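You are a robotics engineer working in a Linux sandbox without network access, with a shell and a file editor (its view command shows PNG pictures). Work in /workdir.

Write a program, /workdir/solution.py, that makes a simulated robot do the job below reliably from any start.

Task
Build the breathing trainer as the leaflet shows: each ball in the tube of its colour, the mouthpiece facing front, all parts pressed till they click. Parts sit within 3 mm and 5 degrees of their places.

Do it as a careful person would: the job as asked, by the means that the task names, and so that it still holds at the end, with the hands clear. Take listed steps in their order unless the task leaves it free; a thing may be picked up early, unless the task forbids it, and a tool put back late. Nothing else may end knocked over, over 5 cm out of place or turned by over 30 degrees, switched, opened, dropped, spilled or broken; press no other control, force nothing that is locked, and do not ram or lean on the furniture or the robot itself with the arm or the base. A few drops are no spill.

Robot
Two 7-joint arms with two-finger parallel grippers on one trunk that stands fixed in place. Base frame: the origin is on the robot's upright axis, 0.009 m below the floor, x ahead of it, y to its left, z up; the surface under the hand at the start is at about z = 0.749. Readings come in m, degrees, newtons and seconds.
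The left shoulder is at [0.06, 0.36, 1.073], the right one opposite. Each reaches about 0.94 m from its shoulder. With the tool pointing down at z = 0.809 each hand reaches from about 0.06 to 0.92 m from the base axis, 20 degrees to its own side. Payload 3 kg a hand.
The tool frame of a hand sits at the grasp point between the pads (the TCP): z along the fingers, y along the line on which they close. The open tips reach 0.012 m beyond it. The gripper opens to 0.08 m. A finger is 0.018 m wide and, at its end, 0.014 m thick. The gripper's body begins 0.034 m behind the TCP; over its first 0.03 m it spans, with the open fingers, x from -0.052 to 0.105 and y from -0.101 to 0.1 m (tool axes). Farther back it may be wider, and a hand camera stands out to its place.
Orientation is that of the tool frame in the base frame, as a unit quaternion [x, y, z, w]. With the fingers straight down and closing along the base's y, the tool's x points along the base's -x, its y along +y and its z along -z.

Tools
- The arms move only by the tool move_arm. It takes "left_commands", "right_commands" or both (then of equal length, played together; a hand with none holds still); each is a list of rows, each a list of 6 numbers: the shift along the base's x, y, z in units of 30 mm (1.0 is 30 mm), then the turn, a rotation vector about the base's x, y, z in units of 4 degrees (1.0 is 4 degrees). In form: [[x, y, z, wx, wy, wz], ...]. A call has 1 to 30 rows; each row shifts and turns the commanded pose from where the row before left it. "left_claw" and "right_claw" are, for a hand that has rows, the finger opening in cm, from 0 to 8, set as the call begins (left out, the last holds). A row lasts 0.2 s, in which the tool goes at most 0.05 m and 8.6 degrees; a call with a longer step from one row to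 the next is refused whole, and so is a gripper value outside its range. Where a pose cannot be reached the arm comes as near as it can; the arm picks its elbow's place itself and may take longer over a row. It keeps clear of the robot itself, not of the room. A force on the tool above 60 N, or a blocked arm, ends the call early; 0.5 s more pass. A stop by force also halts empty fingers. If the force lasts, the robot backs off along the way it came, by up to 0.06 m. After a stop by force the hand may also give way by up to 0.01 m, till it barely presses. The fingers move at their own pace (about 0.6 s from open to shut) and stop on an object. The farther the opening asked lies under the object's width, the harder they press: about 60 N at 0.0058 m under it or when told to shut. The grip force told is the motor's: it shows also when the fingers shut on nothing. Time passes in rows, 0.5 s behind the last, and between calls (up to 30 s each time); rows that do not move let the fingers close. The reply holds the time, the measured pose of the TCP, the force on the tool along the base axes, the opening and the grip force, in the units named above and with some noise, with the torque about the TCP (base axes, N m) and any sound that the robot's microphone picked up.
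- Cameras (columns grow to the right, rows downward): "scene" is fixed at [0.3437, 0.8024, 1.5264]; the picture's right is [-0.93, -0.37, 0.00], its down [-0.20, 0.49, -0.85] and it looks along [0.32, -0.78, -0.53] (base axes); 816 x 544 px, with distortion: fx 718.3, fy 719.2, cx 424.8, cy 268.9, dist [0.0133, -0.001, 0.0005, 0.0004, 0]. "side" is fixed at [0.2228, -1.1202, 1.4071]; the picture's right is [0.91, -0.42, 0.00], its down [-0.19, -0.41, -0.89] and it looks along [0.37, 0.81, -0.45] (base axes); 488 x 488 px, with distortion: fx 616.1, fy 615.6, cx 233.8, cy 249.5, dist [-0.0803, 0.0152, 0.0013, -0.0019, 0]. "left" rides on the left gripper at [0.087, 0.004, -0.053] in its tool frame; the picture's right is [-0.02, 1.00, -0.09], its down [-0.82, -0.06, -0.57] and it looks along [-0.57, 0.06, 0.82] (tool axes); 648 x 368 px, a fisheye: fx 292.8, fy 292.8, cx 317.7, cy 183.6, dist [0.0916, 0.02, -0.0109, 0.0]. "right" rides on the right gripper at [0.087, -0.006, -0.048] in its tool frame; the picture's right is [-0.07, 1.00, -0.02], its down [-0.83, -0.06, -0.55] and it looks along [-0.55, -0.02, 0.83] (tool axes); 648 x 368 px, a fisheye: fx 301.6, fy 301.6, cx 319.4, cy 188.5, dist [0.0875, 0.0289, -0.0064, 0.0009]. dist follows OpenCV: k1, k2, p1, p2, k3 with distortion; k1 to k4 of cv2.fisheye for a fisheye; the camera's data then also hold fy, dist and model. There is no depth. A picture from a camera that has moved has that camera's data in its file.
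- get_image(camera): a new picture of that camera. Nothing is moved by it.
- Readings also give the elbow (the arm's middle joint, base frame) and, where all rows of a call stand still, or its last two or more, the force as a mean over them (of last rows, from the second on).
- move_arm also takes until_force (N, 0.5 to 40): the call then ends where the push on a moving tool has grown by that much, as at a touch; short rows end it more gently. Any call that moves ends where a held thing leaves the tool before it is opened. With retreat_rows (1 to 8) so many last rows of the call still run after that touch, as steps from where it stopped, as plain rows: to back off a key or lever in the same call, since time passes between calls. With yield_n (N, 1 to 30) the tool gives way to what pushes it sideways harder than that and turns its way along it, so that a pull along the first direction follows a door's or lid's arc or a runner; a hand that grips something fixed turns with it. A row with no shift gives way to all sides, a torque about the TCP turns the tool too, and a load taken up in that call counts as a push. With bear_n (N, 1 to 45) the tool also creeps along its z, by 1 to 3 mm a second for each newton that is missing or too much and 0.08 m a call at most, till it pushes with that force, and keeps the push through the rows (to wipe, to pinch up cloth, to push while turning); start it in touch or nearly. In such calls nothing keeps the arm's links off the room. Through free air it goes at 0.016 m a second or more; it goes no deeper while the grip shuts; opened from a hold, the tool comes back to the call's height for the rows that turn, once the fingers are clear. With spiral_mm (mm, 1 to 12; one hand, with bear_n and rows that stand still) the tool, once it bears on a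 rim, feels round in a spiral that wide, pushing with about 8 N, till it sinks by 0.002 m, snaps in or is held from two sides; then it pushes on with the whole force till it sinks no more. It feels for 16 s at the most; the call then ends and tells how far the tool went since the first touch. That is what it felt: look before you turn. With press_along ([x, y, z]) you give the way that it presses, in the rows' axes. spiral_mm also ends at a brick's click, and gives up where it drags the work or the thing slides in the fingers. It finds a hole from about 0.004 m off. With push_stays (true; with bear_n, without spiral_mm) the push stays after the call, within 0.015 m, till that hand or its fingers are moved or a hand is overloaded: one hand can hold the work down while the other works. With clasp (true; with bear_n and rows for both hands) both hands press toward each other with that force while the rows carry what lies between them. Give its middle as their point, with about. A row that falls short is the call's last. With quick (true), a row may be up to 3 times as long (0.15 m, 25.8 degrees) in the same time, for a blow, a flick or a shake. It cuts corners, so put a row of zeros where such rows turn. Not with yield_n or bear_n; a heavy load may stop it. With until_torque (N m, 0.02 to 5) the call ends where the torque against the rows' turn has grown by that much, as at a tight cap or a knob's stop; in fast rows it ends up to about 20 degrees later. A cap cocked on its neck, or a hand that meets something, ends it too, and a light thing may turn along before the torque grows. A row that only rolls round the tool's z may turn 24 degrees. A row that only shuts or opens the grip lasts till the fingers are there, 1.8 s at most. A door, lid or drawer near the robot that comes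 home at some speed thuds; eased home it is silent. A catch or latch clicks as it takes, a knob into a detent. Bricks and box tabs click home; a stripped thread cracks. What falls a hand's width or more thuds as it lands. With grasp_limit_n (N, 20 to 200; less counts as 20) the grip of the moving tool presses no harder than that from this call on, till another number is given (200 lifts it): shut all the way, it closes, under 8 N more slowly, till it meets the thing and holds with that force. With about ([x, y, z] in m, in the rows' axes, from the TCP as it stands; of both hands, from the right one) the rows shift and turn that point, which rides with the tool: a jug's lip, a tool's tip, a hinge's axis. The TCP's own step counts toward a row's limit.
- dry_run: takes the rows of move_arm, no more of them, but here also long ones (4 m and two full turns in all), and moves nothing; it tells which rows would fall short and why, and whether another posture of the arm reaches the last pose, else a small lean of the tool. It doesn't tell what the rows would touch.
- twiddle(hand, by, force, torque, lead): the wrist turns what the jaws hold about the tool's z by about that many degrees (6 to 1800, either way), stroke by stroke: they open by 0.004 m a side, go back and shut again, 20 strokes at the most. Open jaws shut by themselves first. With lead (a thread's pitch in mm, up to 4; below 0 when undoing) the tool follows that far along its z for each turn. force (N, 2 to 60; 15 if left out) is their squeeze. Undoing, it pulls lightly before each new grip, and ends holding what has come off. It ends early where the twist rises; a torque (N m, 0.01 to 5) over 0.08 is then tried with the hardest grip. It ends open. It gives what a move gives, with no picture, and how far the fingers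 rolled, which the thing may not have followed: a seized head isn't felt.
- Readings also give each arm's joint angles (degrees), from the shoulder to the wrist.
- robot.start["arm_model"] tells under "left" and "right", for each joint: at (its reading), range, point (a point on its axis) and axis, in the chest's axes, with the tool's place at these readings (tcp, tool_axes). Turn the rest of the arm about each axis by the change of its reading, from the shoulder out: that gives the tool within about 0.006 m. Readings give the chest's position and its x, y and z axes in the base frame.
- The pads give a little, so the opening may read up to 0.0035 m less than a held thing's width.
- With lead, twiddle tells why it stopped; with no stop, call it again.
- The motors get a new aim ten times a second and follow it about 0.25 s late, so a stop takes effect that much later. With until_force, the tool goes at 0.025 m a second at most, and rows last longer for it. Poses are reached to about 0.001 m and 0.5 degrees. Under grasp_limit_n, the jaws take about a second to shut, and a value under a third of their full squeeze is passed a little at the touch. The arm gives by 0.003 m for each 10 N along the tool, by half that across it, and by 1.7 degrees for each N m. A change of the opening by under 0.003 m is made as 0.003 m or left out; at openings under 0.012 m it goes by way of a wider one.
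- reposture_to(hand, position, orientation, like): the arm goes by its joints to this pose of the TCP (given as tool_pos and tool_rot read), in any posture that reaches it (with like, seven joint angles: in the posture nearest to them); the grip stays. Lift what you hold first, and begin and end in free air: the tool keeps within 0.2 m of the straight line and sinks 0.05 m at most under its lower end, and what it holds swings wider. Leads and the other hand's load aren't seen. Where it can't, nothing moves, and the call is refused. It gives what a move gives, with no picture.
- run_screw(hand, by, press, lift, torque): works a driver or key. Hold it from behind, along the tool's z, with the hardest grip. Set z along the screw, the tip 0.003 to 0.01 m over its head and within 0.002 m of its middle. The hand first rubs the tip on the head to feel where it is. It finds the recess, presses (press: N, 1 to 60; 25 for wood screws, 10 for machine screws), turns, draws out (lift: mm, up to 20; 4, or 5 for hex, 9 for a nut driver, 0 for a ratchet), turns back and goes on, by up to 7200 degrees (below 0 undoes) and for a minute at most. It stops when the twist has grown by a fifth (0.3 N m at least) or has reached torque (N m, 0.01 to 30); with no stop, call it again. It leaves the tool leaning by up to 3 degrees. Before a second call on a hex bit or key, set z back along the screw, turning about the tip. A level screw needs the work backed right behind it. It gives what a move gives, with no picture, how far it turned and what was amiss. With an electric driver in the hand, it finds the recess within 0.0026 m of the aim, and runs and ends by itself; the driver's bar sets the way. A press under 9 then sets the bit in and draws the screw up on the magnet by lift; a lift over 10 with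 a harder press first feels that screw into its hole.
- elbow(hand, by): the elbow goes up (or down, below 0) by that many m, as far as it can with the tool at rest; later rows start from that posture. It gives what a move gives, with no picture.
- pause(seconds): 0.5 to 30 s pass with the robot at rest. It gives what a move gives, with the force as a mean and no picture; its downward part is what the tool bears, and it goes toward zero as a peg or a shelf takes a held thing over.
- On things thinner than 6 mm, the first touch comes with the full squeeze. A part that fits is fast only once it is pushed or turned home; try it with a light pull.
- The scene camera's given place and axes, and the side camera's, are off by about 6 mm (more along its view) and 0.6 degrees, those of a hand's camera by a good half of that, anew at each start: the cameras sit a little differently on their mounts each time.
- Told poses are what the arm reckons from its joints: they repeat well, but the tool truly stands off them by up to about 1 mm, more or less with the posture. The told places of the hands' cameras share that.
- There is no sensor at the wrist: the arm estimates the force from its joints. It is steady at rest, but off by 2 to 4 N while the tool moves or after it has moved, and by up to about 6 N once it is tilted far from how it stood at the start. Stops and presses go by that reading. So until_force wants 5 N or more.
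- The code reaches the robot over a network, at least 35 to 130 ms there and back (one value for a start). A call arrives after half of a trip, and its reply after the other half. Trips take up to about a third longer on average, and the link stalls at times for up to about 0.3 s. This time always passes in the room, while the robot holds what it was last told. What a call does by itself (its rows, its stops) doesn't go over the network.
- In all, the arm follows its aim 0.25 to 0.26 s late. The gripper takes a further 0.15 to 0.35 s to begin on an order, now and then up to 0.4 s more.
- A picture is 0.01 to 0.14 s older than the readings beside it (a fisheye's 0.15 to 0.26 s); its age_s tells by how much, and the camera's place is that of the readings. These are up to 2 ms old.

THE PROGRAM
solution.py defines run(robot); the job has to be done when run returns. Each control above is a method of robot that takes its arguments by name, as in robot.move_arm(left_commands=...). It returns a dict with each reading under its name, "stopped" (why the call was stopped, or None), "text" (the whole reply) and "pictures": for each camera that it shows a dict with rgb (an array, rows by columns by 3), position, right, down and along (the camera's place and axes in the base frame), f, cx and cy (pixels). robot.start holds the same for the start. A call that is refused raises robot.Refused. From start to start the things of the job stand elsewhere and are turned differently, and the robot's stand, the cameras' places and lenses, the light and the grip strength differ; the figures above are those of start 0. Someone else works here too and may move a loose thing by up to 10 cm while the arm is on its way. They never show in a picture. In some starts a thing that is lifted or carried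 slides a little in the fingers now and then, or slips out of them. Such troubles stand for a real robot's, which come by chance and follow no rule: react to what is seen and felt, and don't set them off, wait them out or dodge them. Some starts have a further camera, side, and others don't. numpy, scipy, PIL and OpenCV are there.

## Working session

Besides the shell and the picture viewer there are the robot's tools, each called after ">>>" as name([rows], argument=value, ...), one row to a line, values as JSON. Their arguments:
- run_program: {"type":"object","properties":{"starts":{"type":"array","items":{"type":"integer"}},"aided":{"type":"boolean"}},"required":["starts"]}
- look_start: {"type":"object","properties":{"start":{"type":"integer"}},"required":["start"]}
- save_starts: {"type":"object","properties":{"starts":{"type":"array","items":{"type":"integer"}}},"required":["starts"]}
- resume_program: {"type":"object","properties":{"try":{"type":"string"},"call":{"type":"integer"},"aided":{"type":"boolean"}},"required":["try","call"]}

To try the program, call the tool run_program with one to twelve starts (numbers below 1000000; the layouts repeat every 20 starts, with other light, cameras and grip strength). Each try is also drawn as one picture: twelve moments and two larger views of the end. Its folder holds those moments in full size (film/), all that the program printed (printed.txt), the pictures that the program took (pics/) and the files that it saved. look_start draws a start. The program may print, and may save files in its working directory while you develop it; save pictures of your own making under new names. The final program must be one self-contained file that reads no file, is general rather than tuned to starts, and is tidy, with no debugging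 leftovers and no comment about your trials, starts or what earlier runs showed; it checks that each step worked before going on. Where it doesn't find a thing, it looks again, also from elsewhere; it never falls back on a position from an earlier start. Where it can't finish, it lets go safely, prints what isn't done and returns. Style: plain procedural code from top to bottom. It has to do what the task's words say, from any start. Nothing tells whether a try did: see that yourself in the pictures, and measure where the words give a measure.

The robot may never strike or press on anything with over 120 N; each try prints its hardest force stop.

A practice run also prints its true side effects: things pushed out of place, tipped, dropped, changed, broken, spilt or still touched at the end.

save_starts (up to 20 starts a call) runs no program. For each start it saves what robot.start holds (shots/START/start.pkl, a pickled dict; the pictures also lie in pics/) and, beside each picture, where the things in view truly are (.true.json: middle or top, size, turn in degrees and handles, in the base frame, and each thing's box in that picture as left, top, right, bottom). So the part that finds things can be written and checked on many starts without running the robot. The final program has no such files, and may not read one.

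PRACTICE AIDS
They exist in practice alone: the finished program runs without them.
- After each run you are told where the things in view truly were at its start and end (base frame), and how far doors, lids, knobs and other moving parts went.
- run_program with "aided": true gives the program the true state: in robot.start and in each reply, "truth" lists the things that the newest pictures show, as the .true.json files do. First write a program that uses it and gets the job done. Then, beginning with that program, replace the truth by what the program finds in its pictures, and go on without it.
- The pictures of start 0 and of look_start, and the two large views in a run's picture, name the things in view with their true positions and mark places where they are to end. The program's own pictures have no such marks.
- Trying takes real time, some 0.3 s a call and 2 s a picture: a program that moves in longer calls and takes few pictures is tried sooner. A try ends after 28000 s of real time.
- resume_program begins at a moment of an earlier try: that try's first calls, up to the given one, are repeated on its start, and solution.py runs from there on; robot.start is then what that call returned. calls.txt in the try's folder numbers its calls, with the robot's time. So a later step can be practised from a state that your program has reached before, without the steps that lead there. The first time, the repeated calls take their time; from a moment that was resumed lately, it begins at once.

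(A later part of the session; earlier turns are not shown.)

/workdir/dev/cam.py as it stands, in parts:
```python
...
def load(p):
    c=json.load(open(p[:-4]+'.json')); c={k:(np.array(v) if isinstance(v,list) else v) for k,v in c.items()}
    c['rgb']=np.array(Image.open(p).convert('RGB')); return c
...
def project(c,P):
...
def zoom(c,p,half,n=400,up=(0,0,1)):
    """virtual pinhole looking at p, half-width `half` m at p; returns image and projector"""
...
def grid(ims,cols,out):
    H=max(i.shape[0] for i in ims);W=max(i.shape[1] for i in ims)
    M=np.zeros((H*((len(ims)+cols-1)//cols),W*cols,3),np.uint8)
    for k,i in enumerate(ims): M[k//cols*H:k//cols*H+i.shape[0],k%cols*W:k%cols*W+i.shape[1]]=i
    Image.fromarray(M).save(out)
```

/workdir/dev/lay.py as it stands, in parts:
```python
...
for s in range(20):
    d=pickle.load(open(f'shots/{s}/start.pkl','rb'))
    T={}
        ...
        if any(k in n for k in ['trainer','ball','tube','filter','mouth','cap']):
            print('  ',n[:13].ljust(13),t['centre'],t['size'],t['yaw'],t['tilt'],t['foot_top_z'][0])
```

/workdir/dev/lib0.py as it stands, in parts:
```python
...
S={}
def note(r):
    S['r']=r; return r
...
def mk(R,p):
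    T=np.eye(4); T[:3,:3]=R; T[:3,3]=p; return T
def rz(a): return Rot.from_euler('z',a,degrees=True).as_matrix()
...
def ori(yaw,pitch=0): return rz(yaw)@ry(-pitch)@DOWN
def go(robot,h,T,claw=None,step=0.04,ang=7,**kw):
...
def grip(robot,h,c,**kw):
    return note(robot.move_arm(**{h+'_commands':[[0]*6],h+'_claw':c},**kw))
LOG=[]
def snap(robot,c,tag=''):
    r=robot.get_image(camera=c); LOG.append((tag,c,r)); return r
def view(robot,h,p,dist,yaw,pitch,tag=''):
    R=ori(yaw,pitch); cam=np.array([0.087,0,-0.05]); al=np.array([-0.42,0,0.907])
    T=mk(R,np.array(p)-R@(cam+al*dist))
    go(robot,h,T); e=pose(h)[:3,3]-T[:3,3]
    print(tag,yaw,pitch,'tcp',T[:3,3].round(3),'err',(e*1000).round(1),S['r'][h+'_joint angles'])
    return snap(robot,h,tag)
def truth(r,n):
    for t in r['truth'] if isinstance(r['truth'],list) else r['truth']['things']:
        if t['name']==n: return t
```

>>> run_program(starts=[11], aided=true)

```text
start 11: the program ran to its end; ended at 83 s after 68 calls; force stops 0; side effects: bt top is still touched; picture: runs/003_start11/film.png
truly, at the start (base frame, m): trainer base middle [0.763, -0.127, 0.798], turned -42.0 degrees; red ball middle [0.755, -0.393, 0.76], turned -126.0 degrees; yellow ball middle [0.618, -0.296, 0.751], turned 95.0 degrees; green ball middle [0.757, -0.348, 0.76], turned -116.0 degrees; red banded tube middle [0.852, 0.195, 0.793], turned -90.0 degrees; yellow banded tube middle [0.817, 0.081, 0.755], turned -19.0 degrees; green banded tube middle [0.634, 0.046, 0.755], turned 111.0 degrees; trainer top middle [0.606, -0.147, 0.749], turned 138.0 degrees; breath filter middle [0.586, -0.294, 0.764], turned 147.0 degrees; mouthpiece middle [0.655, -0.25, 0.766], turned -146.0 degrees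; ball holder middle [0.757, -0.348, 0.746], turned -92.0 degrees; grooved post middle [0.824, 0.317, 0.83], turned -55.0 degrees; grooved post middle [0.783, 0.375, 0.83], turned -55.0 degrees; burn gel box middle [0.614, -0.553, 0.757], turned -79.0 degrees; blue dust cap middle [0.716, 0.289, 0.748], turned -63.0 degrees; white dust cap middle [0.563, 0.276, 0.748], turned -89.0 degrees
truly, at the end (base frame, m): trainer base middle [0.763, -0.127, 0.798], turned -42.0 degrees; red ball middle [0.755, -0.393, 0.76], turned -126.0 degrees; yellow ball middle [0.618, -0.296, 0.751], turned 95.0 degrees; green ball middle [0.757, -0.348, 0.76], turned -116.0 degrees; red banded tube middle [0.852, 0.195, 0.793], turned -90.0 degrees; yellow banded tube middle [0.817, 0.081, 0.755], turned -19.0 degrees; green banded tube middle [0.634, 0.046, 0.755], turned 111.0 degrees; trainer top middle [0.553, -0.094, 1.048], turned -119.0 degrees; breath filter middle [0.586, -0.294, 0.764], turned 147.0 degrees; mouthpiece middle [0.655, -0.25, 0.766], turned -146.0 degrees; ball holder middle [0.757, -0.348, 0.746], turned -92.0 degrees
]
top 0 0 tcp [ 0.617 -0.147  0.868] err [-0.7 -0.4 -2.1] [18.8, 24.9, 2.0, 117.1, -1.1, 38.3, 21.8]
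top 48 30 tcp [ 0.575 -0.182  0.859] err [0.1 0.  0.3] [-31.0, 27.0, 46.1, 143.4, 2.1, -7.0, -42.4]
top 90 20 tcp [ 0.606 -0.175  0.865] err [0.4 0.5 0.3] [-37.0, 34.7, 51.6, 124.9, -14.1, 29.8, -69.4]
top 0 0 tcp [ 0.617 -0.147  0.868] err [0.7 0.9 0.8] [3.8, 25.8, 17.6, 116.9, -12.3, 38.9, 29.6]
top -42 20 tcp [ 0.585 -0.128  0.865] err [-0.5 -0.8 -0.9] [29.1, 21.0, -3.4, 125.8, -36.1, 30.3, 98.6]
0.0572 31.3 [0.0, -0.1, 0.2]
time: 56.4
left_tool_pos: [0.5505, 0.2991, 1.0501]
left_tool_rot: [0.0, 1.0, 0.0, 0.001]
left_ft_force: [-0.7, -0.8, -0.7]
left_ft_torque: [-0.03, 0.23, 0.12]
left_grip_width: 0.0799
left_grasp_force: 0.0
left_joint angles: [15.7, -7.8, -8.4, 130.8, -1.4, 56.8, 8.2]
left_elbow: [0.0999, 0.3608, 1.397]
right_tool_pos: [0.5493, -0.0993, 1.0505]
right_tool_rot: [-0.409, 0.711, 0.286, 0.494]
right_ft_force: [-1.9, -1.6, -2.2]
right_ft_torque: [0.06, 0.21, -0.21]
right_grip_width: 0.0572
right_grasp_force: 30.8
right_joint angles: [-23.0, -8.5, 43.8, 141.6, 116.6, 44.7, -134.2]
right_elbow: [0.0928, -0.3121, 1.394]
right joints allow a turn about the tool's z of: [250.0, -70.0]
chest position: [0.0, 0.0001, 1.0728]
chest axes: [[1.0, 0.0, 0.0001], [0.0, 1.0, -0.0001], [-0.0001, 0.0001, 1.0]]
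under -70 40 tcp [ 0.531 -0.048  1.14 ] err [0.4 0.6 0.7] [40.5, -2.7, -1.3, 122.9, 40.4, 30.2, -61.0]
under -90 60 tcp [ 0.55  -0.018  1.116] err [ 0.  -0.6  0.2] [35.6, 2.1, -8.1, 120.8, 75.3, 53.0, -110.4]
under -110 75 tcp [ 0.583 -0.009  1.092] err [-0.5  0.8  0.8] [26.7, 19.6, -10.1, 105.2, 78.8, 85.8, -124.4]
under -120 85 tcp [ 0.601 -0.011  1.075] err [ 0.9 -0.1 -1.1] [23.5, 33.3, -10.3, 91.7, 81.8, 102.6, -126.8]
under -140 70 tcp [ 0.621 -0.04   1.1  ] err [-0.8 -0.9 -0.3] [23.8, 50.0, -9.5, 53.3, 67.1, 116.0, -115.9]
under -120 55 tcp [ 0.588 -0.034  1.123] err [ 0.6  0.5 -0.5] [36.0, 21.9, -16.4, 90.8, 60.2, 86.4, -114.5]
hand -120 85 tcp [0.642 0.061 1.044] err [-0.3 -1.1  0.5] [18.5, 40.4, -14.0, 84.6, 80.0, 110.1, -128.6]
hand -70 65 tcp [0.439 0.073 1.129] err [ 1.   0.1 -0.7] [35.4, -28.5, -3.0, 151.9, 93.7, 32.3, -113.9]
hand -30 65 tcp [ 0.314 -0.031  1.129] err [0. 1. 0.] [-2.3, -43.7, 67.3, 136.9, 160.6, -9.9, -113.9]
hand -30 0 tcp [ 0.479 -0.126  1.31 ] err [-1.   0.7  0.9] [-100.4, -40.5, 108.0, 41.6, 43.0, 116.1, 4.9]
hand -100 0 tcp [ 0.528 -0.103  1.31 ] err [-5.9 -1.4 -1.2] [-118.1, -42.4, 124.8, 27.3, 39.5, 118.4, -56.5]
```

```bash
cd /workdir; cat > dev/t1.py <<'E'
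from cam import *
L=pickle.load(open('runs/003_start11/log.pkl','rb'))
P=lambda tag:[r['pictures'][c] for t,c,r in L if t==tag]
ims=[zoom(c,[0.634,0.046,0.755],0.07,330)[0] for c in P('tube')[:4]]+[zoom(c,[0.852,0.195,0.793],0.07,330)[0] for c in P('stand')]
ims+=[zoom(c,[0.553,-0.094,1.048],0.08,330)[0] for c in P('under')[1:5]]+[zoom(c,[0.606,-0.147,0.755],0.08,330)[0] for c in P('top')[:4]]
grid(ims,4,'v/a.png')
grid([c['rgb'] for c in P('leaf')+P('shut')+P('hand')[:4]],2,'v/b.png')
E
python3 dev/t1.py
```

```text
(no output)
```

View /workdir/v/a.png

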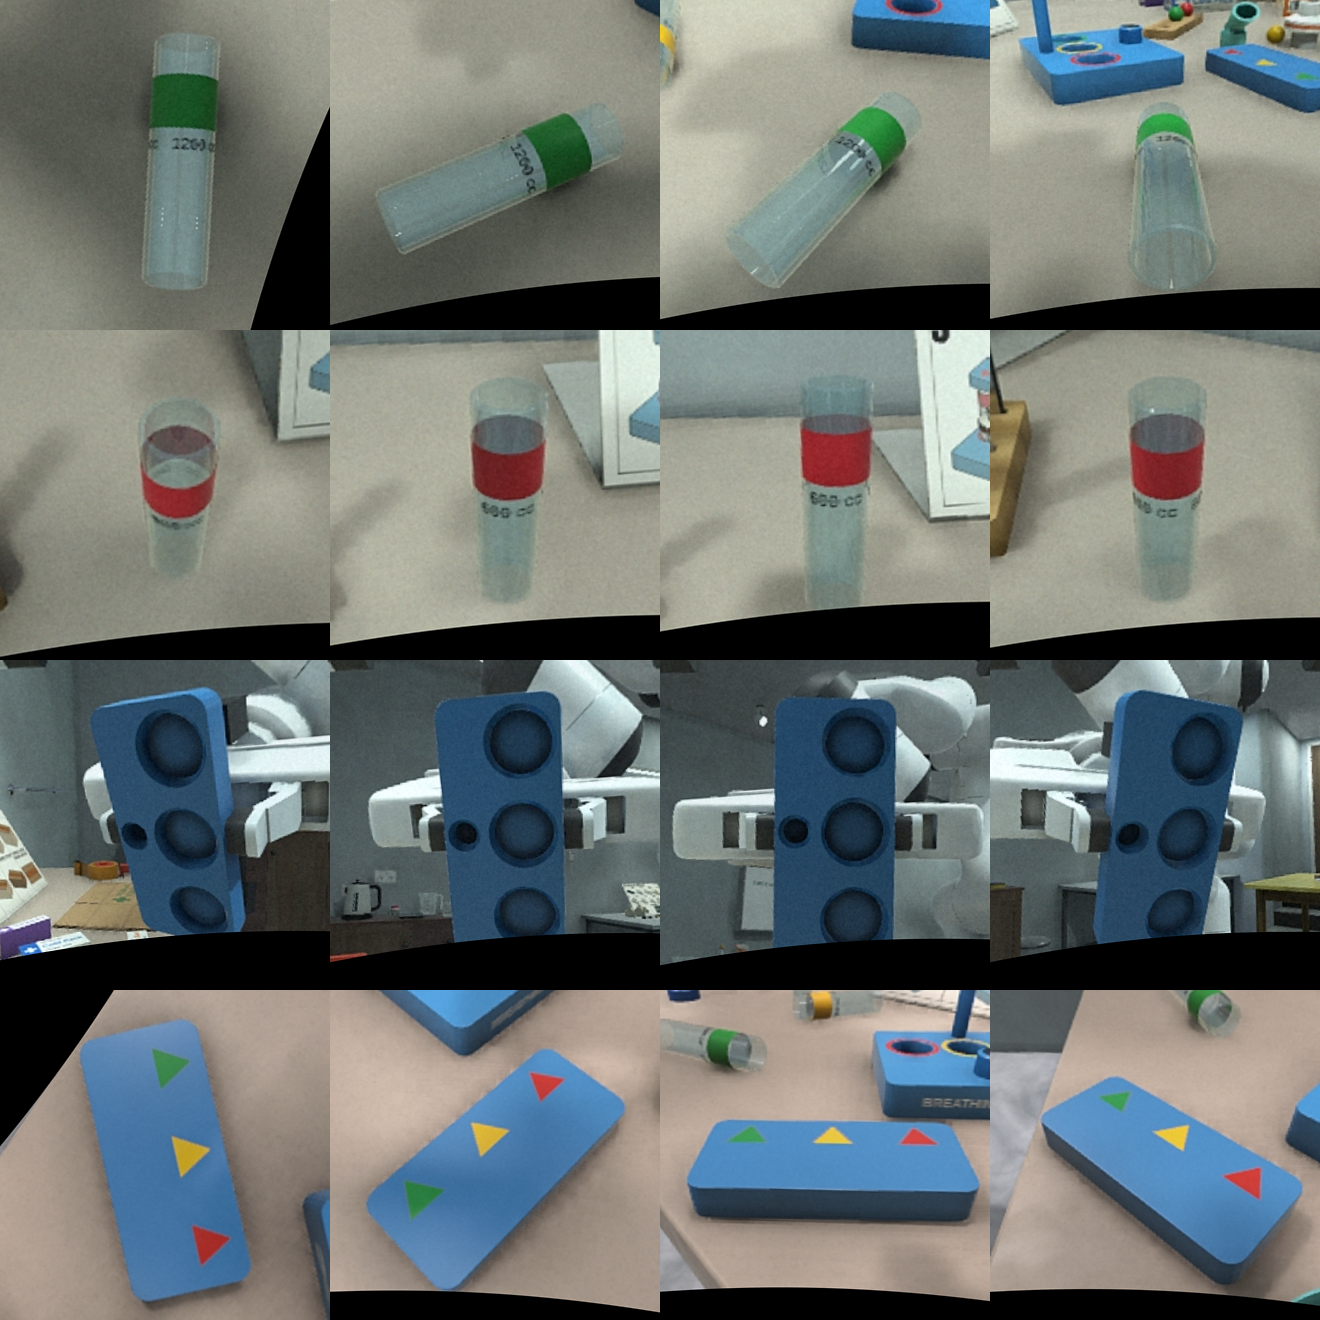

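View /workdir/v/b.png

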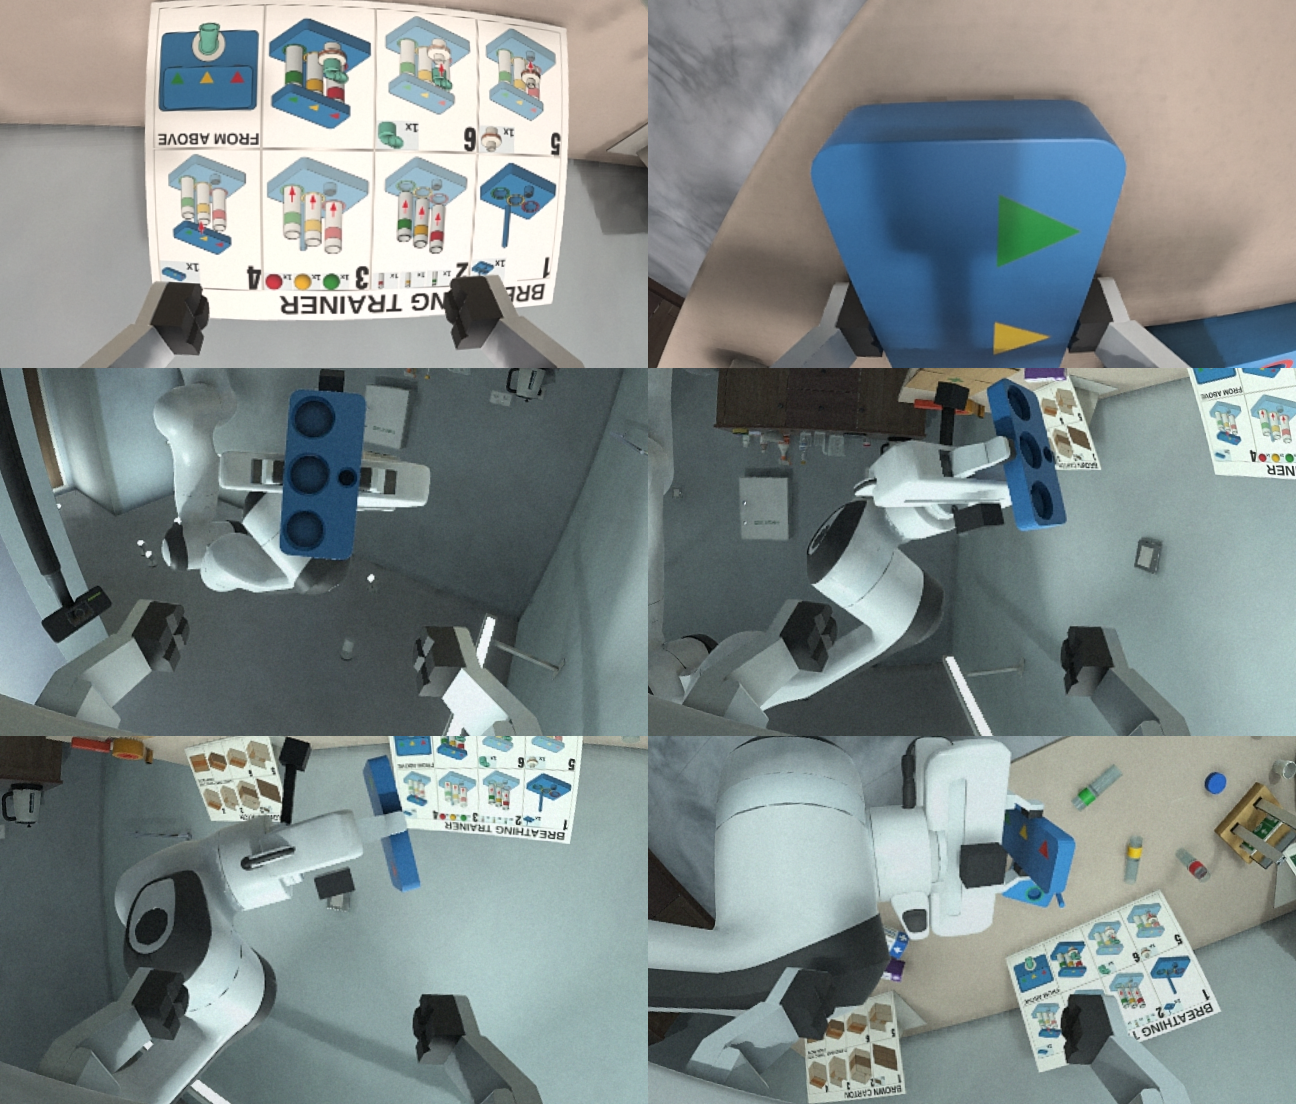

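```bash
cd /workdir; cat >> dev/cam.py <<'E'
import glob
def truths(s):
    T={}
    for f in glob.glob(f'/workdir/shots/{s}/pics/*.true.json'):
        for t in json.load(open(f))['things']: T[t['name']]=t
    return T
def ortho(c,z,res=0.0025,x0=0.4,x1=1.15,y0=-0.7,y1=0.55):
    X,Y=np.meshgrid(np.arange(x1,x0,-res),np.arange(y1,y0,-res),indexing='ij')
    uv=project(c,np.stack([X,Y,X*0+z],-1)).astype(np.float32)
    return cv2.remap(c['rgb'],uv[...,0],uv[...,1],cv2.INTER_LINEAR)
E
cat > dev/t1.py <<'E'
from cam import *
ims=[]
for s in range(20):
    d=pickle.load(open(f'shots/{s}/start.pkl','rb')); T=truths(s)
    z=T['trainer base']['foot_top_z'][0] if T else 0.74
    im=ortho(d['pictures']['scene'],z,0.003)
    for y in (-0.36,0.36): cv2.circle(im,(int((0.55-y)/0.003),int((1.15-0.06)/0.003)),int(0.78/0.003),(255,0,255),1)
    cv2.putText(im,str(s),(5,240),0,0.7,(255,255,0),2); ims.append(im)
grid(ims,4,'v/a.png')
E
python3 dev/t1.py
```

```text
(no output)
```

View /workdir/v/a.png

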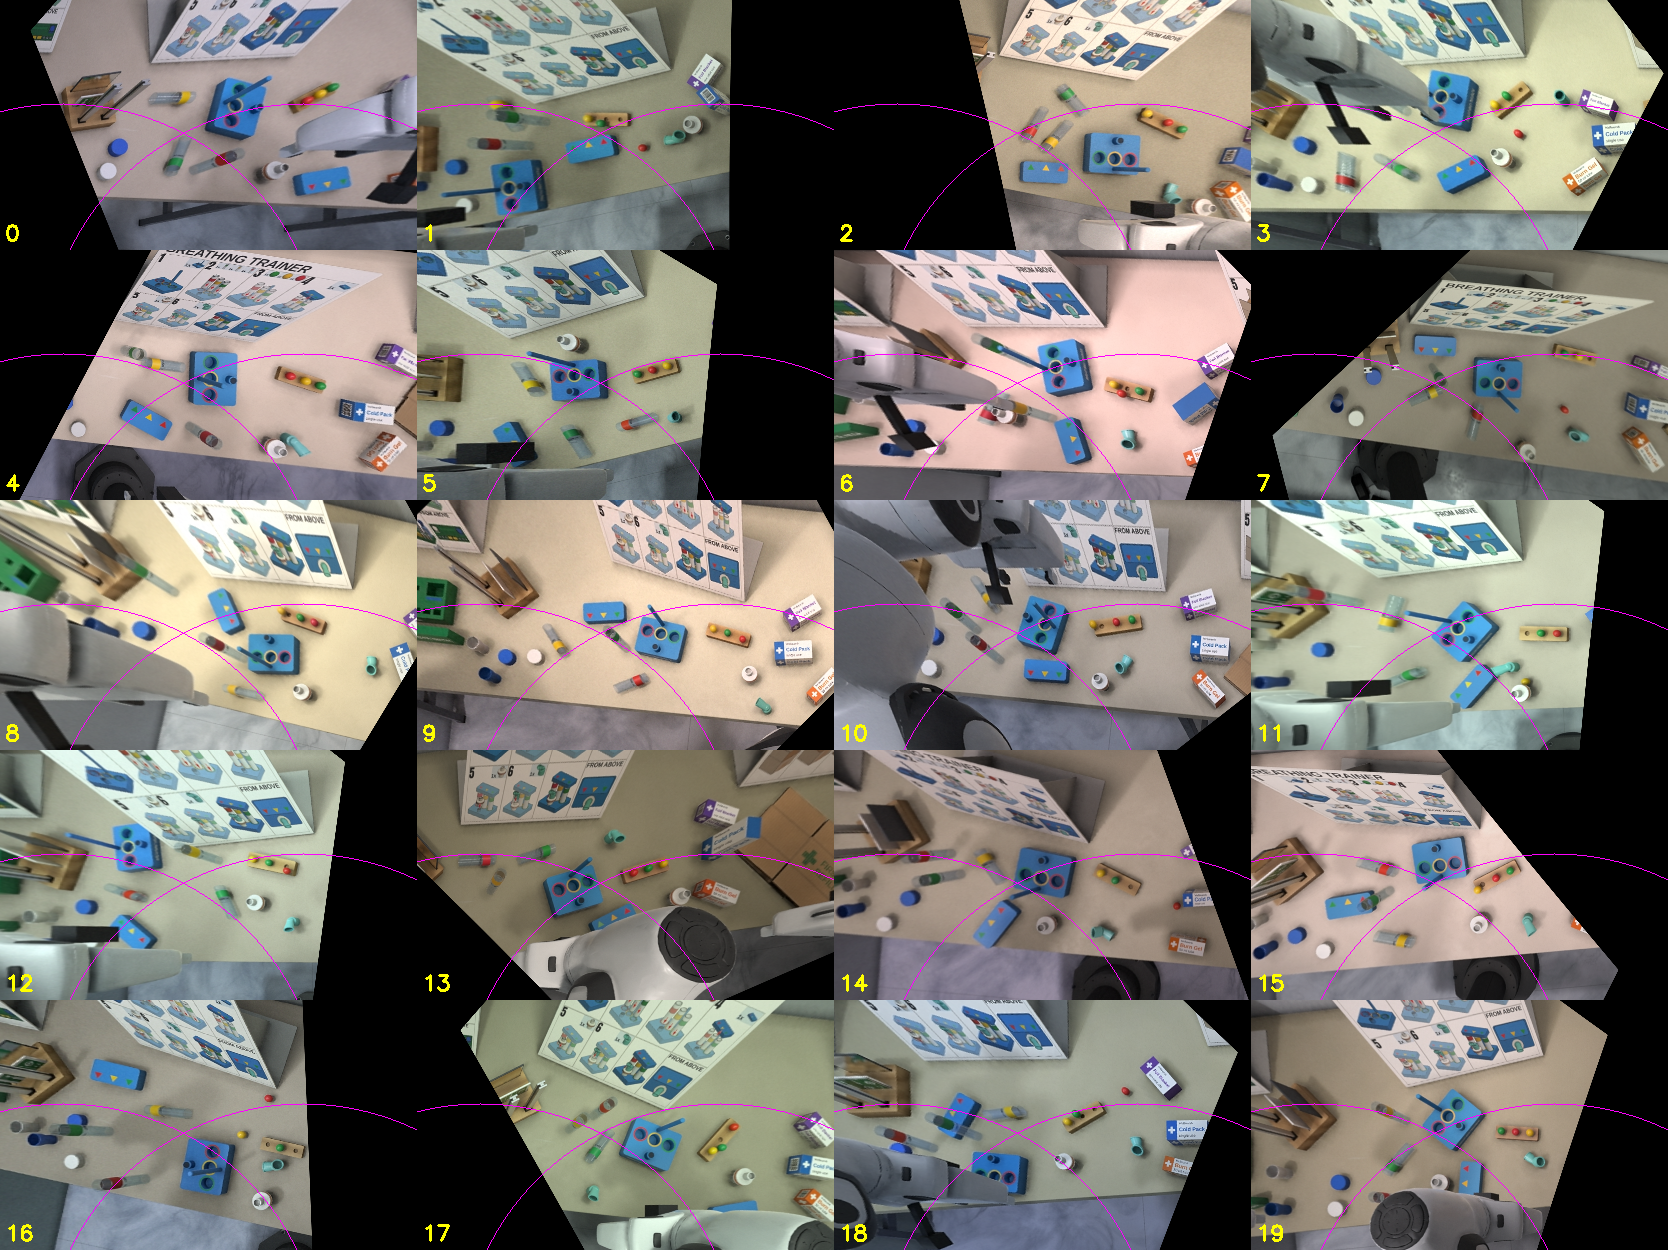

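```bash
cd /workdir; mkdir -p src; cat > src/p1_basics.py <<'E'
"""Builds the breathing trainer: tubes, balls, top, filter and mouthpiece, in the leaflet's order.

Parts are found by colour and measured by fitting their outlines in the hand cameras' pictures.
Lengths are in metres, angles in degrees, poses are 4 x 4 matrices in the base frame.
"""
import cv2
import numpy as np
from scipy import ndimage
from scipy.spatial import ConvexHull, cKDTree
from scipy.spatial.transform import Rotation

HANDS = ("left", "right")
OTHER = {"left": "right", "right": "left"}
SIDE = {"left": 1.0, "right": -1.0}
COLOURS = ("red", "yellow", "green")
EX, EY, UP = np.eye(3)
FINGERS_DOWN = np.diag([-1.0, 1.0, -1.0])


# ---------------------------------------------------------------- geometry

def unit(v):
    v = np.asarray(v, float)
    return v / (np.linalg.norm(v, axis=-1, keepdims=True) + 1e-12)


def turn(axis, degrees):
    return Rotation.from_rotvec(np.radians(degrees) * np.asarray(axis, float)).as_matrix()


def frame(rotation=np.eye(3), position=(0.0, 0.0, 0.0)):
    pose = np.eye(4)
    pose[:3, :3] = rotation
    pose[:3, 3] = position
    return pose


def shifted(pose, by):
    pose = np.array(pose)
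    pose[..., :3, 3] += by
    return pose


def apply(pose, points):
    return np.asarray(points, float) @ pose[:3, :3].T + pose[:3, 3]


def unapply(pose, points):
    return (np.asarray(points, float) - pose[:3, 3]) @ pose[:3, :3]


def angle_between(a, b):
    return np.degrees(np.arccos(np.clip(np.sum(unit(a) * unit(b), axis=-1), -1, 1)))


def heading(v):
    return np.degrees(np.arctan2(v[..., 1], v[..., 0]))


def wrap(degrees):
    return (degrees + 180.0) % 360.0 - 180.0


def swing(a, b):
    """The least rotation that takes direction a to direction b."""
    axis = np.cross(a, b)
    if np.linalg.norm(axis) < 1e-9:
        axis = np.cross(a, [0.6, 0.8, 0.0])
    return turn(unit(axis), angle_between(a, b))


def ramp(x, low, high):
    return np.clip((x - low) / (high - low), 0.0, 1.0)
E
cat > dev/shape.py <<'E'
exec(open('/workdir/src/p1_basics.py').read())
import pickle
from cam import zoom, grid
from scipy.optimize import least_squares
def circle(radius, z, x=0.0, y=0.0, count=32):
    a = np.arange(count) * 2 * np.pi / count
    return np.stack([x + radius * np.cos(a), y + radius * np.sin(a), np.full(count, z)], 1)
def lathe(profile, x=0.0, y=0.0):
    return np.vstack([circle(r, z, x, y) for r, z in profile])
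def slab(length, width, height, radius):
    a = np.radians([q * 90 + k * 22.5 for q in range(4) for k in range(5)])
    x = np.repeat([1, -1, -1, 1], 5) * (length / 2 - radius) + radius * np.cos(a)
    y = np.repeat([1, 1, -1, -1], 5) * (width / 2 - radius) + radius * np.sin(a)
    return np.vstack([np.stack([x, y, np.full(20, z)], 1) for z in (0.0, height)])
def sphere(radius, z=0.0):
    a = np.radians(np.arange(-82.5, 83, 15))
    return lathe(zip(radius * np.cos(a), z + radius * np.sin(a)))
def strokes(a,b,n1,n2,paint,kind):
    cnt=np.ceil(np.linalg.norm(b-a,axis=1)/3.2).astype(int); i=np.repeat(np.arange(len(a)),cnt)
    k=np.arange(len(i))-np.repeat(np.cumsum(cnt)-cnt,cnt)
    step=(b-a)[i]/cnt[i,None]
    return dict(at=(a[i]+step*(k[:,None]+.5))/1000,step=step/1000,n1=n1[i],n2=n2[i],kind=np.broadcast_to(kind,len(a))[i])
def solid(points,paint,opaque=True):
    hull=ConvexHull(points); N=hull.equations[:,:3]
    f=np.repeat(np.arange(len(N)),3); g=hull.neighbors.ravel()
    a=points[hull.simplices[:,[1,2,0]].ravel()]; b=points[hull.simplices[:,[2,0,1]].ravel()]
    cos=np.sum(N[f]*N[g],1); k=(f<g)&(cos<0.999999)
    e=strokes(a[k],b[k],N[f][k],N[g][k],paint,(cos[k]<0.8).astype(int))
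    pl=np.unique(hull.equations.round(6),axis=0)*[1,1,1,.001]
    return dict(edges=e,planes=pl if opaque else None)
def mark(points,paint,n=UP):
    n=np.tile(n,(len(points),1)); return dict(edges=strokes(points,np.roll(points,-1,0),n,n,paint,2),planes=None)
def model(ps):
    m={k:np.concatenate([p['edges'][k] for p in ps]) for k in ps[0]['edges']}; m['solids']=[p['planes'] for p in ps if p['planes'] is not None]; return m
def hidden(planes,eye,P,margin=-0.00025):
    a=planes[:,:3]@eye+planes[:,3]-margin; d=(P-eye)@planes[:,:3].T
    t=-a/np.where(abs(d)<1e-12,1e-12,d)
    return np.maximum(np.where(d<0,t,0).max(1),0)<np.minimum(np.where(d>=0,t,1).min(1),1)
from cam import project
def outline(m,T,c):
    eye=unapply(T,c['position']); v=eye-m['at']; f1=np.sum(v*m['n1'],1)>0; f2=np.sum(v*m['n2'],1)>0
    i=np.nonzero((f1!=f2)|((m['kind']>0)&f1))[0]
    for pl in m['solids']: i=i[~hidden(pl,eye,m['at'][i])]
    P=apply(T,m['at'][i]); s=m['step'][i]@T[:3,:3].T
    uv=project(c,P); t=project(c,P+s/2)-project(c,P-s/2); L=np.linalg.norm(t,axis=1); t=unit(t)
    return P,uv,np.stack([t[:,1],-t[:,0]],1),L
def corrected(c,x):
    c=dict(c); A=np.array([c['right'],c['down'],c['along']]).T; u,_,vt=np.linalg.svd(A); A=u@vt
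    c['position']=c['position']+A@x[:3]/1000; A=A@Rotation.from_rotvec(np.radians(x[3:])).as_matrix()
    c['right'],c['down'],c['along']=A.T; return c
def measure(c,uv,n,R,thr=5):
    o=np.arange(-R-1,R+1.01,.5); t=np.stack([-n[:,1],n[:,0]],1); im=c['rgb'].astype(np.float32); pr=0
    for k in (-1,0,1):
        q=(uv[:,None]+o[None,:,None]*n[:,None]+k*t[:,None]).astype(np.float32); pr=pr+cv2.remap(im,q[...,0],q[...,1],cv2.INTER_CUBIC)/3
    g=np.linalg.norm(ndimage.gaussian_filter1d(pr,1.2,axis=1,order=1),axis=2)*2
    a,b,d=g[:,:-2],g[:,1:-1],g[:,2:]; pk=(b>a)&(b>=d)&(b>thr); off=o[1:-1]+.5*.5*(a-d)/np.minimum(a-2*b+d,-1e-6)
    s=pk*np.sqrt(b)*np.exp(-.5*(o[1:-1]/(R*.6))**2); j=s.argmax(1); r=np.arange(len(j))
    ok=(s[r,j]>0)&(uv>R+2).all(1)&(uv<np.array(im.shape[1::-1])-R-3).all(1)
    return (uv+off[r,j][:,None]*n)[ok],n[ok]
def fit(build,par,free,cams,posef,Rs=(7,5,3,2,2),prior={},thr=5):
    par=dict(par)
    def cs(p): return [corrected(c,np.array([p.get(c['name']+str(k),0) for k in range(6)])) for c in cams]
    p00=dict(par)
    for R in Rs:
        m=build(par); M=[measure(c,*outline(m,posef(par),c)[1:3],R,thr) for c in cs(par)]
        def res(x):
            p=dict(par,**dict(zip(free,x))); m=build(p); out=[]
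            for c,(q,nq) in zip(cs(p),M):
                _,uv,n,L=outline(m,posef(p),c)
                e=lambda n:np.stack([n[:,0]**2-n[:,1]**2,2*n[:,0]*n[:,1]],1)*4
                j=cKDTree(np.c_[uv,e(n)]).query(np.c_[q,e(nq)],k=3)[1]
                d=q[:,None]-uv[j]; dn=np.sum(d*n[j],2); dt=np.maximum(abs(d[...,0]*n[j][...,1]-d[...,1]*n[j][...,0])-L[j]/2,0)
                b=(dn**2+dt**2).argmin(1); r=np.arange(len(b))
                out.append(dn[r,b]*np.sign(np.sum(n[j[r,b]]*nq,1)))
            out.append([(p[k]-p00[k])/prior.get(k,3) for k in free])
            return np.concatenate(out)
        x=np.array([par[k] for k in free],float)
        for it in range(2):
            r=res(x); J=np.stack([(res(x+.02*e)-r)/.02 for e in np.eye(len(x))],1); bad=(abs(J)>12).any(1); J[bad]=0
            dx=np.zeros(len(x))
            for _ in range(10):
                w=1/(1+((r+J@dx)/(R*.2))**2); w[-len(x):]=1; dx=-np.linalg.solve(J.T@(J*w[:,None]),J.T@(w*r))
            x=x+dx
        par.update(zip(free,x)); r=res(x)
    print('n',len(r),'med',np.median(abs(r)).round(3),{k:round(float(par[k]),2) for k in free})
    return par,cs(par)
def show(m,T,cams,centre,half,n=330):
    ims=[]
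    for c in cams:
        im,pr=zoom(c,apply(T,centre),half,n)
        for q in pr(outline(m,T,c)[0]): cv2.circle(im,tuple(int(v*16) for v in q),10,(255,0,255),-1,cv2.LINE_AA,4)
        ims.append(im)
    return ims
def pics(run,tag):
    return [dict(r['pictures'][c],name=c) for t,c,r in pickle.load(open(f'/workdir/runs/{run}/log.pkl','rb')) if t==tag]
def posef(p): return frame(turn(UP,p['yaw'])@turn(EY,p.get('b',0))@turn(EX,p.get('a',0)),np.array([p['x'],p['y'],p['z']])/1000)
E
cat > dev/f1.py <<'E'
from shape import *
def base(p):
    ps=[solid(slab(p['L'],p['W'],p['H'],p['cr']),'blue'),
        solid(lathe([(p['pr'],p['H']),(p['pr'],p['ph']-p['pc']),(p['pr']-p['pc'],p['ph'])],0,p['py']),'blue'),
        solid(lathe([(p['qr'],p['H']),(p['qr'],p['qh']-p['qc']),(p['qr']-p['qc'],p['qh'])],0,p['qy']),'blue'),
        mark(circle(p['qi'],p['qh'],0,p['qy']),'dark')]
    for k in(-1,0,1):
        ps+=[mark(circle(p['r1'],p['H']+p['dz'],k*p['sx'],p['sy']),'r'),mark(circle(p['r0'],p['H']+p['dz'],k*p['sx'],p['sy']),'r')]
    return model(ps)
par=dict(x=763,y=-127,z=740.3,yaw=-42,L=140,W=112,H=22,cr=8,pr=5,ph=115,pc=1.2,py=42,qr=11,qh=36,qc=1.2,qy=-34,qi=8.5,r1=19.5,r0=16,sx=42,sy=16,dz=0.1,**{'right%d'%k:0 for k in range(6)})
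C=pics('002_start11','base')
free=[k for k in par if k not in('pc','qc','dz','ph')]
par,cs=fit(base,par,free,C,posef,Rs=(8,6,5,4,3,2,2),prior={'right3':.4,'right4':.4,'right5':.4})
C+=pics('003_start11','top')[2:4]+pics('002_start11','mouth')[3:6]
par,cs=fit(base,par,free+['ph'],C,posef,Rs=(4,3,2,2),prior={'right3':.4,'right4':.4,'right5':.4})
pickle.dump(par,open('dev/base.pkl','wb'))
grid(show(base(par),posef(par),cs[:8],[0,0,.04],.1,400),4,'v/a.png')
E
time python3 dev/f1.py
```

```text
n 5106 med 0.362 {'x': 761.43, 'y': -127.14, 'z': 740.78, 'yaw': -42.61, 'L': 136.67, 'W': 109.47, 'H': 24.8, 'cr': 7.93, 'pr': 5.66, 'py': 42.37, 'qr': 10.06, 'qh': 38.59, 'qy': -34.76, 'qi': 7.83, 'r1': 18.56, 'r0': 17.32, 'sx': 41.76, 'sy': 16.35, 'right0': 3.85, 'right1': 0.35, 'right2': 1.12, 'right3': 0.35, 'right4': 0.0, 'right5': -0.01}
n 8979 med 0.473 {'x': 761.51, 'y': -126.72, 'z': 738.94, 'yaw': -42.52, 'L': 139.36, 'W': 111.84, 'H': 23.48, 'cr': 8.13, 'pr': 5.74, 'py': 42.92, 'qr': 10.69, 'qh': 40.14, 'qy': -35.97, 'qi': 8.23, 'r1': 19.02, 'r0': 17.64, 'sx': 42.9, 'sy': 16.33, 'right0': 3.25, 'right1': -0.08, 'right2': -1.77, 'right3': 0.41, 'right4': 0.19, 'right5': -0.04, 'ph': 116.4}
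real	0m11.467s
user	0m13.735s
sys	0m0.164s
```

View /workdir/v/a.png

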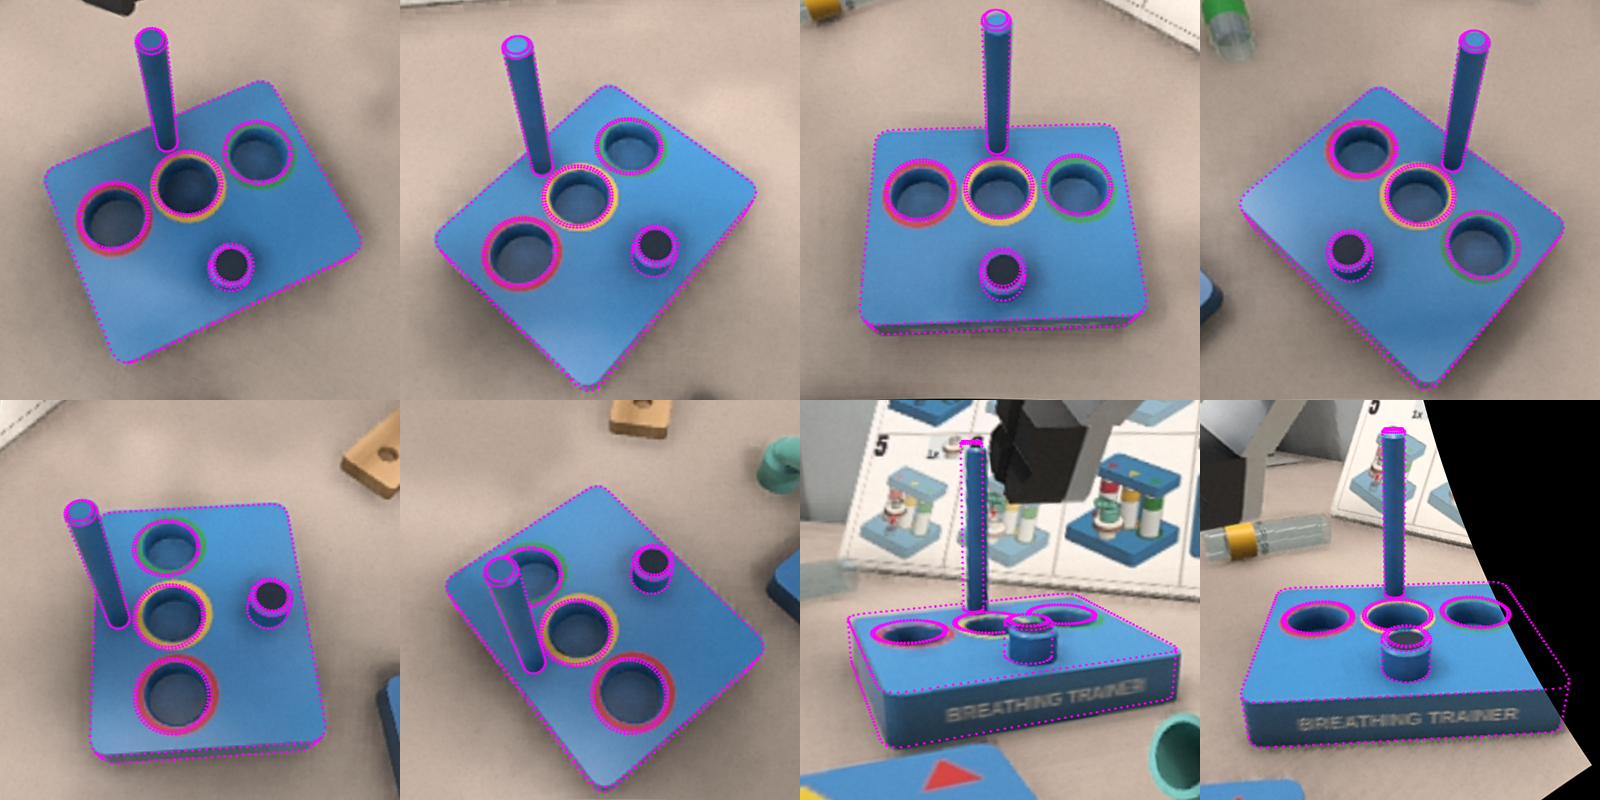

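```bash
cd /workdir; cat dev/lib0.py > solution.py; cat >> solution.py <<'E'
def run(robot):
    note(robot.start); h='right'
    def rep(t): print(t,S['r']['time'],S['r'][h+'_tool_pos'],S['r'][h+'_tool_rot'],S['r'][h+'_ft_force'],S['r'][h+'_grip_width'],S['r'][h+'_grasp_force'])
    for k,(yaw,pitch,d) in enumerate([(0,0,.24),(45,0,.2),(90,0,.28),(135,10,.22),(180,-10,.22),(90,30,.2),(48,35,.2),(0,30,.2),(-45,0,.2),(-80,0,.24)]):
        view(robot,h,[0.763,-0.127,0.77],d,yaw,pitch,'early'); rep('a')
        note(robot.pause(seconds=0.5)); rep('b'); snap(robot,h,'base')
        if k<3: note(robot.pause(seconds=1.5)); rep('c'); snap(robot,h,'late')
    B=mk(rz(-42.4),[0.763,-0.127,0.740])
    p=(B@[0,0.042,0.09,1])[:3]
    go(robot,h,mk(ori(48),p+[0,0,0.06]),claw=4); rep('over')
    go(robot,h,mk(ori(48),p+[0,0,0.06])); rep('over')
    go(robot,h,mk(ori(48),p+[0,0,0.06])); rep('over')
    for i in range(3): grip(robot,h,4); rep('zero')
    go(robot,h,mk(ori(48),p),step=0.015); rep('at')
    grip(robot,h,0); rep('shut'); snap(robot,h,'held')
    go(robot,h,mk(ori(48),p+[0,0,0.04]),step=0.01); note(robot.pause(seconds=1)); rep('up'); print(truth(snap(robot,h,'held'),'trainer base'))
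    q=np.array([0.76,-0.03,p[2]+0.04])
    go(robot,h,mk(ori(0),q),step=0.01,ang=3); print(truth(snap(robot,h,'held'),'trainer base'))
    r=go(robot,h,mk(ori(0),q-[0,0,0.05]),step=0.005,until_force=8); print(r['text'])
    grip(robot,h,4); rep('open')
    go(robot,h,mk(ori(0),q+[0,0,0.06])); print(truth(snap(robot,h,'held'),'trainer base'))
    pickle.dump(LOG,open('log.pkl','wb'))
E
```

```text
(no output)
```

>>> run_program(starts=[11], aided=true)

```text
start 11: the program ran to its end; ended at 66 s after 64 calls; force stops 0; side effects: none; picture: runs/004_start11/film.png
truly, at the start (base frame, m): trainer base middle [0.763, -0.127, 0.798], turned -42.0 degrees; red ball middle [0.755, -0.393, 0.76], turned -126.0 degrees; yellow ball middle [0.618, -0.296, 0.751], turned 95.0 degrees; green ball middle [0.757, -0.348, 0.76], turned -116.0 degrees; red banded tube middle [0.852, 0.195, 0.793], turned -90.0 degrees; yellow banded tube middle [0.817, 0.081, 0.755], turned -19.0 degrees; green banded tube middle [0.634, 0.046, 0.755], turned 111.0 degrees; trainer top middle [0.606, -0.147, 0.749], turned 138.0 degrees; breath filter middle [0.586, -0.294, 0.764], turned 147.0 degrees; mouthpiece middle [0.655, -0.25, 0.766], turned -146.0 degrees; ball holder middle [0.757, -0.348, 0.746], turned -92.0 degrees; grooved post middle [0.824, 0.317, 0.83], turned -55.0 degrees; grooved post middle [0.783, 0.375, 0.83], turned -55.0 degrees; burn gel box middle [0.614, -0.553, 0.757], turned -79.0 degrees; blue dust cap middle [0.716, 0.289, 0.748], turned -63.0 degrees; white dust cap middle [0.563, 0.276, 0.748], turned -89.0 degrees
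truly, at the end (base frame, m): trainer base middle [0.718, -0.029, 0.798], turned -91.0 degrees; red ball middle [0.755, -0.393, 0.76], turned -126.0 degrees; yellow ball middle [0.618, -0.296, 0.751], turned 95.0 degrees; green ball middle [0.757, -0.348, 0.76], turned -116.0 degrees; red banded tube middle [0.852, 0.195, 0.793], turned -90.0 degrees; yellow banded tube middle [0.817, 0.081, 0.755], turned -19.0 degrees; green banded tube middle [0.632, 0.048, 0.754], turned 17.0 degrees; trainer top middle [0.606, -0.147, 0.749], turned 138.0 degrees; breath filter middle [0.586, -0.294, 0.764], turned 147.0 degrees; mouthpiece middle [0.655, -0.25, 0.766], turned -146.0 degrees; leaflet middle [1.044, -0.066, 0.873], turned -83.0 degrees; grooved post middle [0.824, 0.317, 0.83], turned -55.0 degrees; grooved post middle [0.783, 0.375, 0.83], turned -55.0 degrees; blue dust cap middle [0.716, 0.289, 0.748], turned -63.0 degrees; white dust cap middle [0.563, 0.276, 0.748], turned -89.0 degrees; ball holder middle [0.757, -0.348, 0.746], turned -92.0 degrees
378] [0.642, 0.767, 0.0, -0.002] [0.5, -0.9, -0.7] 0.0799 0.1
over 46.5 [0.791, -0.0966, 0.8901] [-0.408, 0.913, 0.001, -0.001] [-0.8, -0.1, -1.0] 0.04 0.0
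over 47.4 [0.7918, -0.0955, 0.8902] [-0.404, 0.915, 0.001, 0.002] [0.0, -0.7, -0.7] 0.04 0.1
over 48.2 [0.7913, -0.096, 0.8898] [-0.408, 0.913, 0.001, 0.002] [0.5, 0.0, -0.8] 0.04 0.2
zero 49.0 [0.7912, -0.0965, 0.8897] [-0.408, 0.913, 0.0, 0.001] [0.5, -0.4, -0.8] 0.04 0.1
zero 49.8 [0.7912, -0.0965, 0.8897] [-0.408, 0.913, 0.0, 0.001] [0.5, -0.4, -0.9] 0.04 0.1
zero 50.6 [0.7912, -0.0965, 0.8897] [-0.408, 0.913, 0.0, 0.001] [0.5, -0.4, -0.8] 0.04 0.1
at 52.0 [0.7908, -0.096, 0.8303] [-0.408, 0.913, 0.0, 0.001] [0.4, 1.0, 0.4] 0.04 0.1
shut 53.4 [0.791, -0.0962, 0.8302] [-0.404, 0.915, 0.001, 0.0] [0.6, 0.7, 0.0] 0.0119 31.2
up 56.4 [0.7918, -0.0958, 0.8696] [-0.408, 0.913, -0.002, -0.001] [0.0, 0.3, -0.7] 0.0119 30.9
{'name': 'trainer base', 'centre': [0.764, -0.128, 0.838], 'size': [0.14, 0.112, 0.115], 'yaw': -42.0, 'tilt': 1, 'foot_top_z': [0.779, 0.896]}
{'name': 'trainer base', 'centre': [0.718, -0.03, 0.838], 'size': [0.14, 0.112, 0.115], 'yaw': -90.0, 'tilt': 0, 'foot_top_z': [0.78, 0.895]}
stopped stopped in row 10 (right hand): the force on the tool changed by as much as was asked; the commanded pose now lies on the row's line, as far along as the tool got
time: 63.2
left_tool_pos: [0.647, 0.2304, 1.0807]
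left_tool_rot: [0.0, 1.0, 0.0, 0.0]
left_ft_force: [0.6, -0.8, 0.5]
left_ft_torque: [-0.07, 0.18, 0.12]
left_grip_width: 0.0799
left_grasp_force: 0.1
left_joint angles: [7.1, 8.8, 5.6, 105.9, -0.9, 65.3, 13.1]
left_elbow: [0.187, 0.3358, 1.373]
right_tool_pos: [0.7607, -0.0289, 0.8301]
right_tool_rot: [0.002, 1.0, 0.001, 0.0]
right_ft_force: [-0.7, 0.9, -0.1]
right_ft_torque: [-0.23, -0.26, 0.1]
right_grip_width: 0.0119
right_grasp_force: 30.5
right_joint angles: [42.5, 64.0, -30.0, 59.9, 30.4, 63.1, 13.6]
right_elbow: [0.32, -0.1771, 1.1469]
right joints allow a turn about the tool's z of: [110.0, -240.0]
chest position: [0.0002, -0.0, 1.0728]
chest axes: [[1.0, 0.0, 0.0], [0.0, 1.0, 0.0], [0.0, 0.0, 1.0]]
stopped in row 10 (right hand): the force on the tool changed by as much as was asked; the commanded pose now lies on the row's line, as far along as the tool got
open 64.4 [0.7606, -0.0289, 0.83] [0.002, 1.0, 0.001, 0.0] [-0.8, 1.0, 0.1] 0.04 0.1
{'name': 'trainer base', 'centre': [0.718, -0.029, 0.798], 'size': [0.14, 0.112, 0.115], 'yaw': -91.0, 'tilt': 0, 'foot_top_z': [0.74, 0.855]}
```

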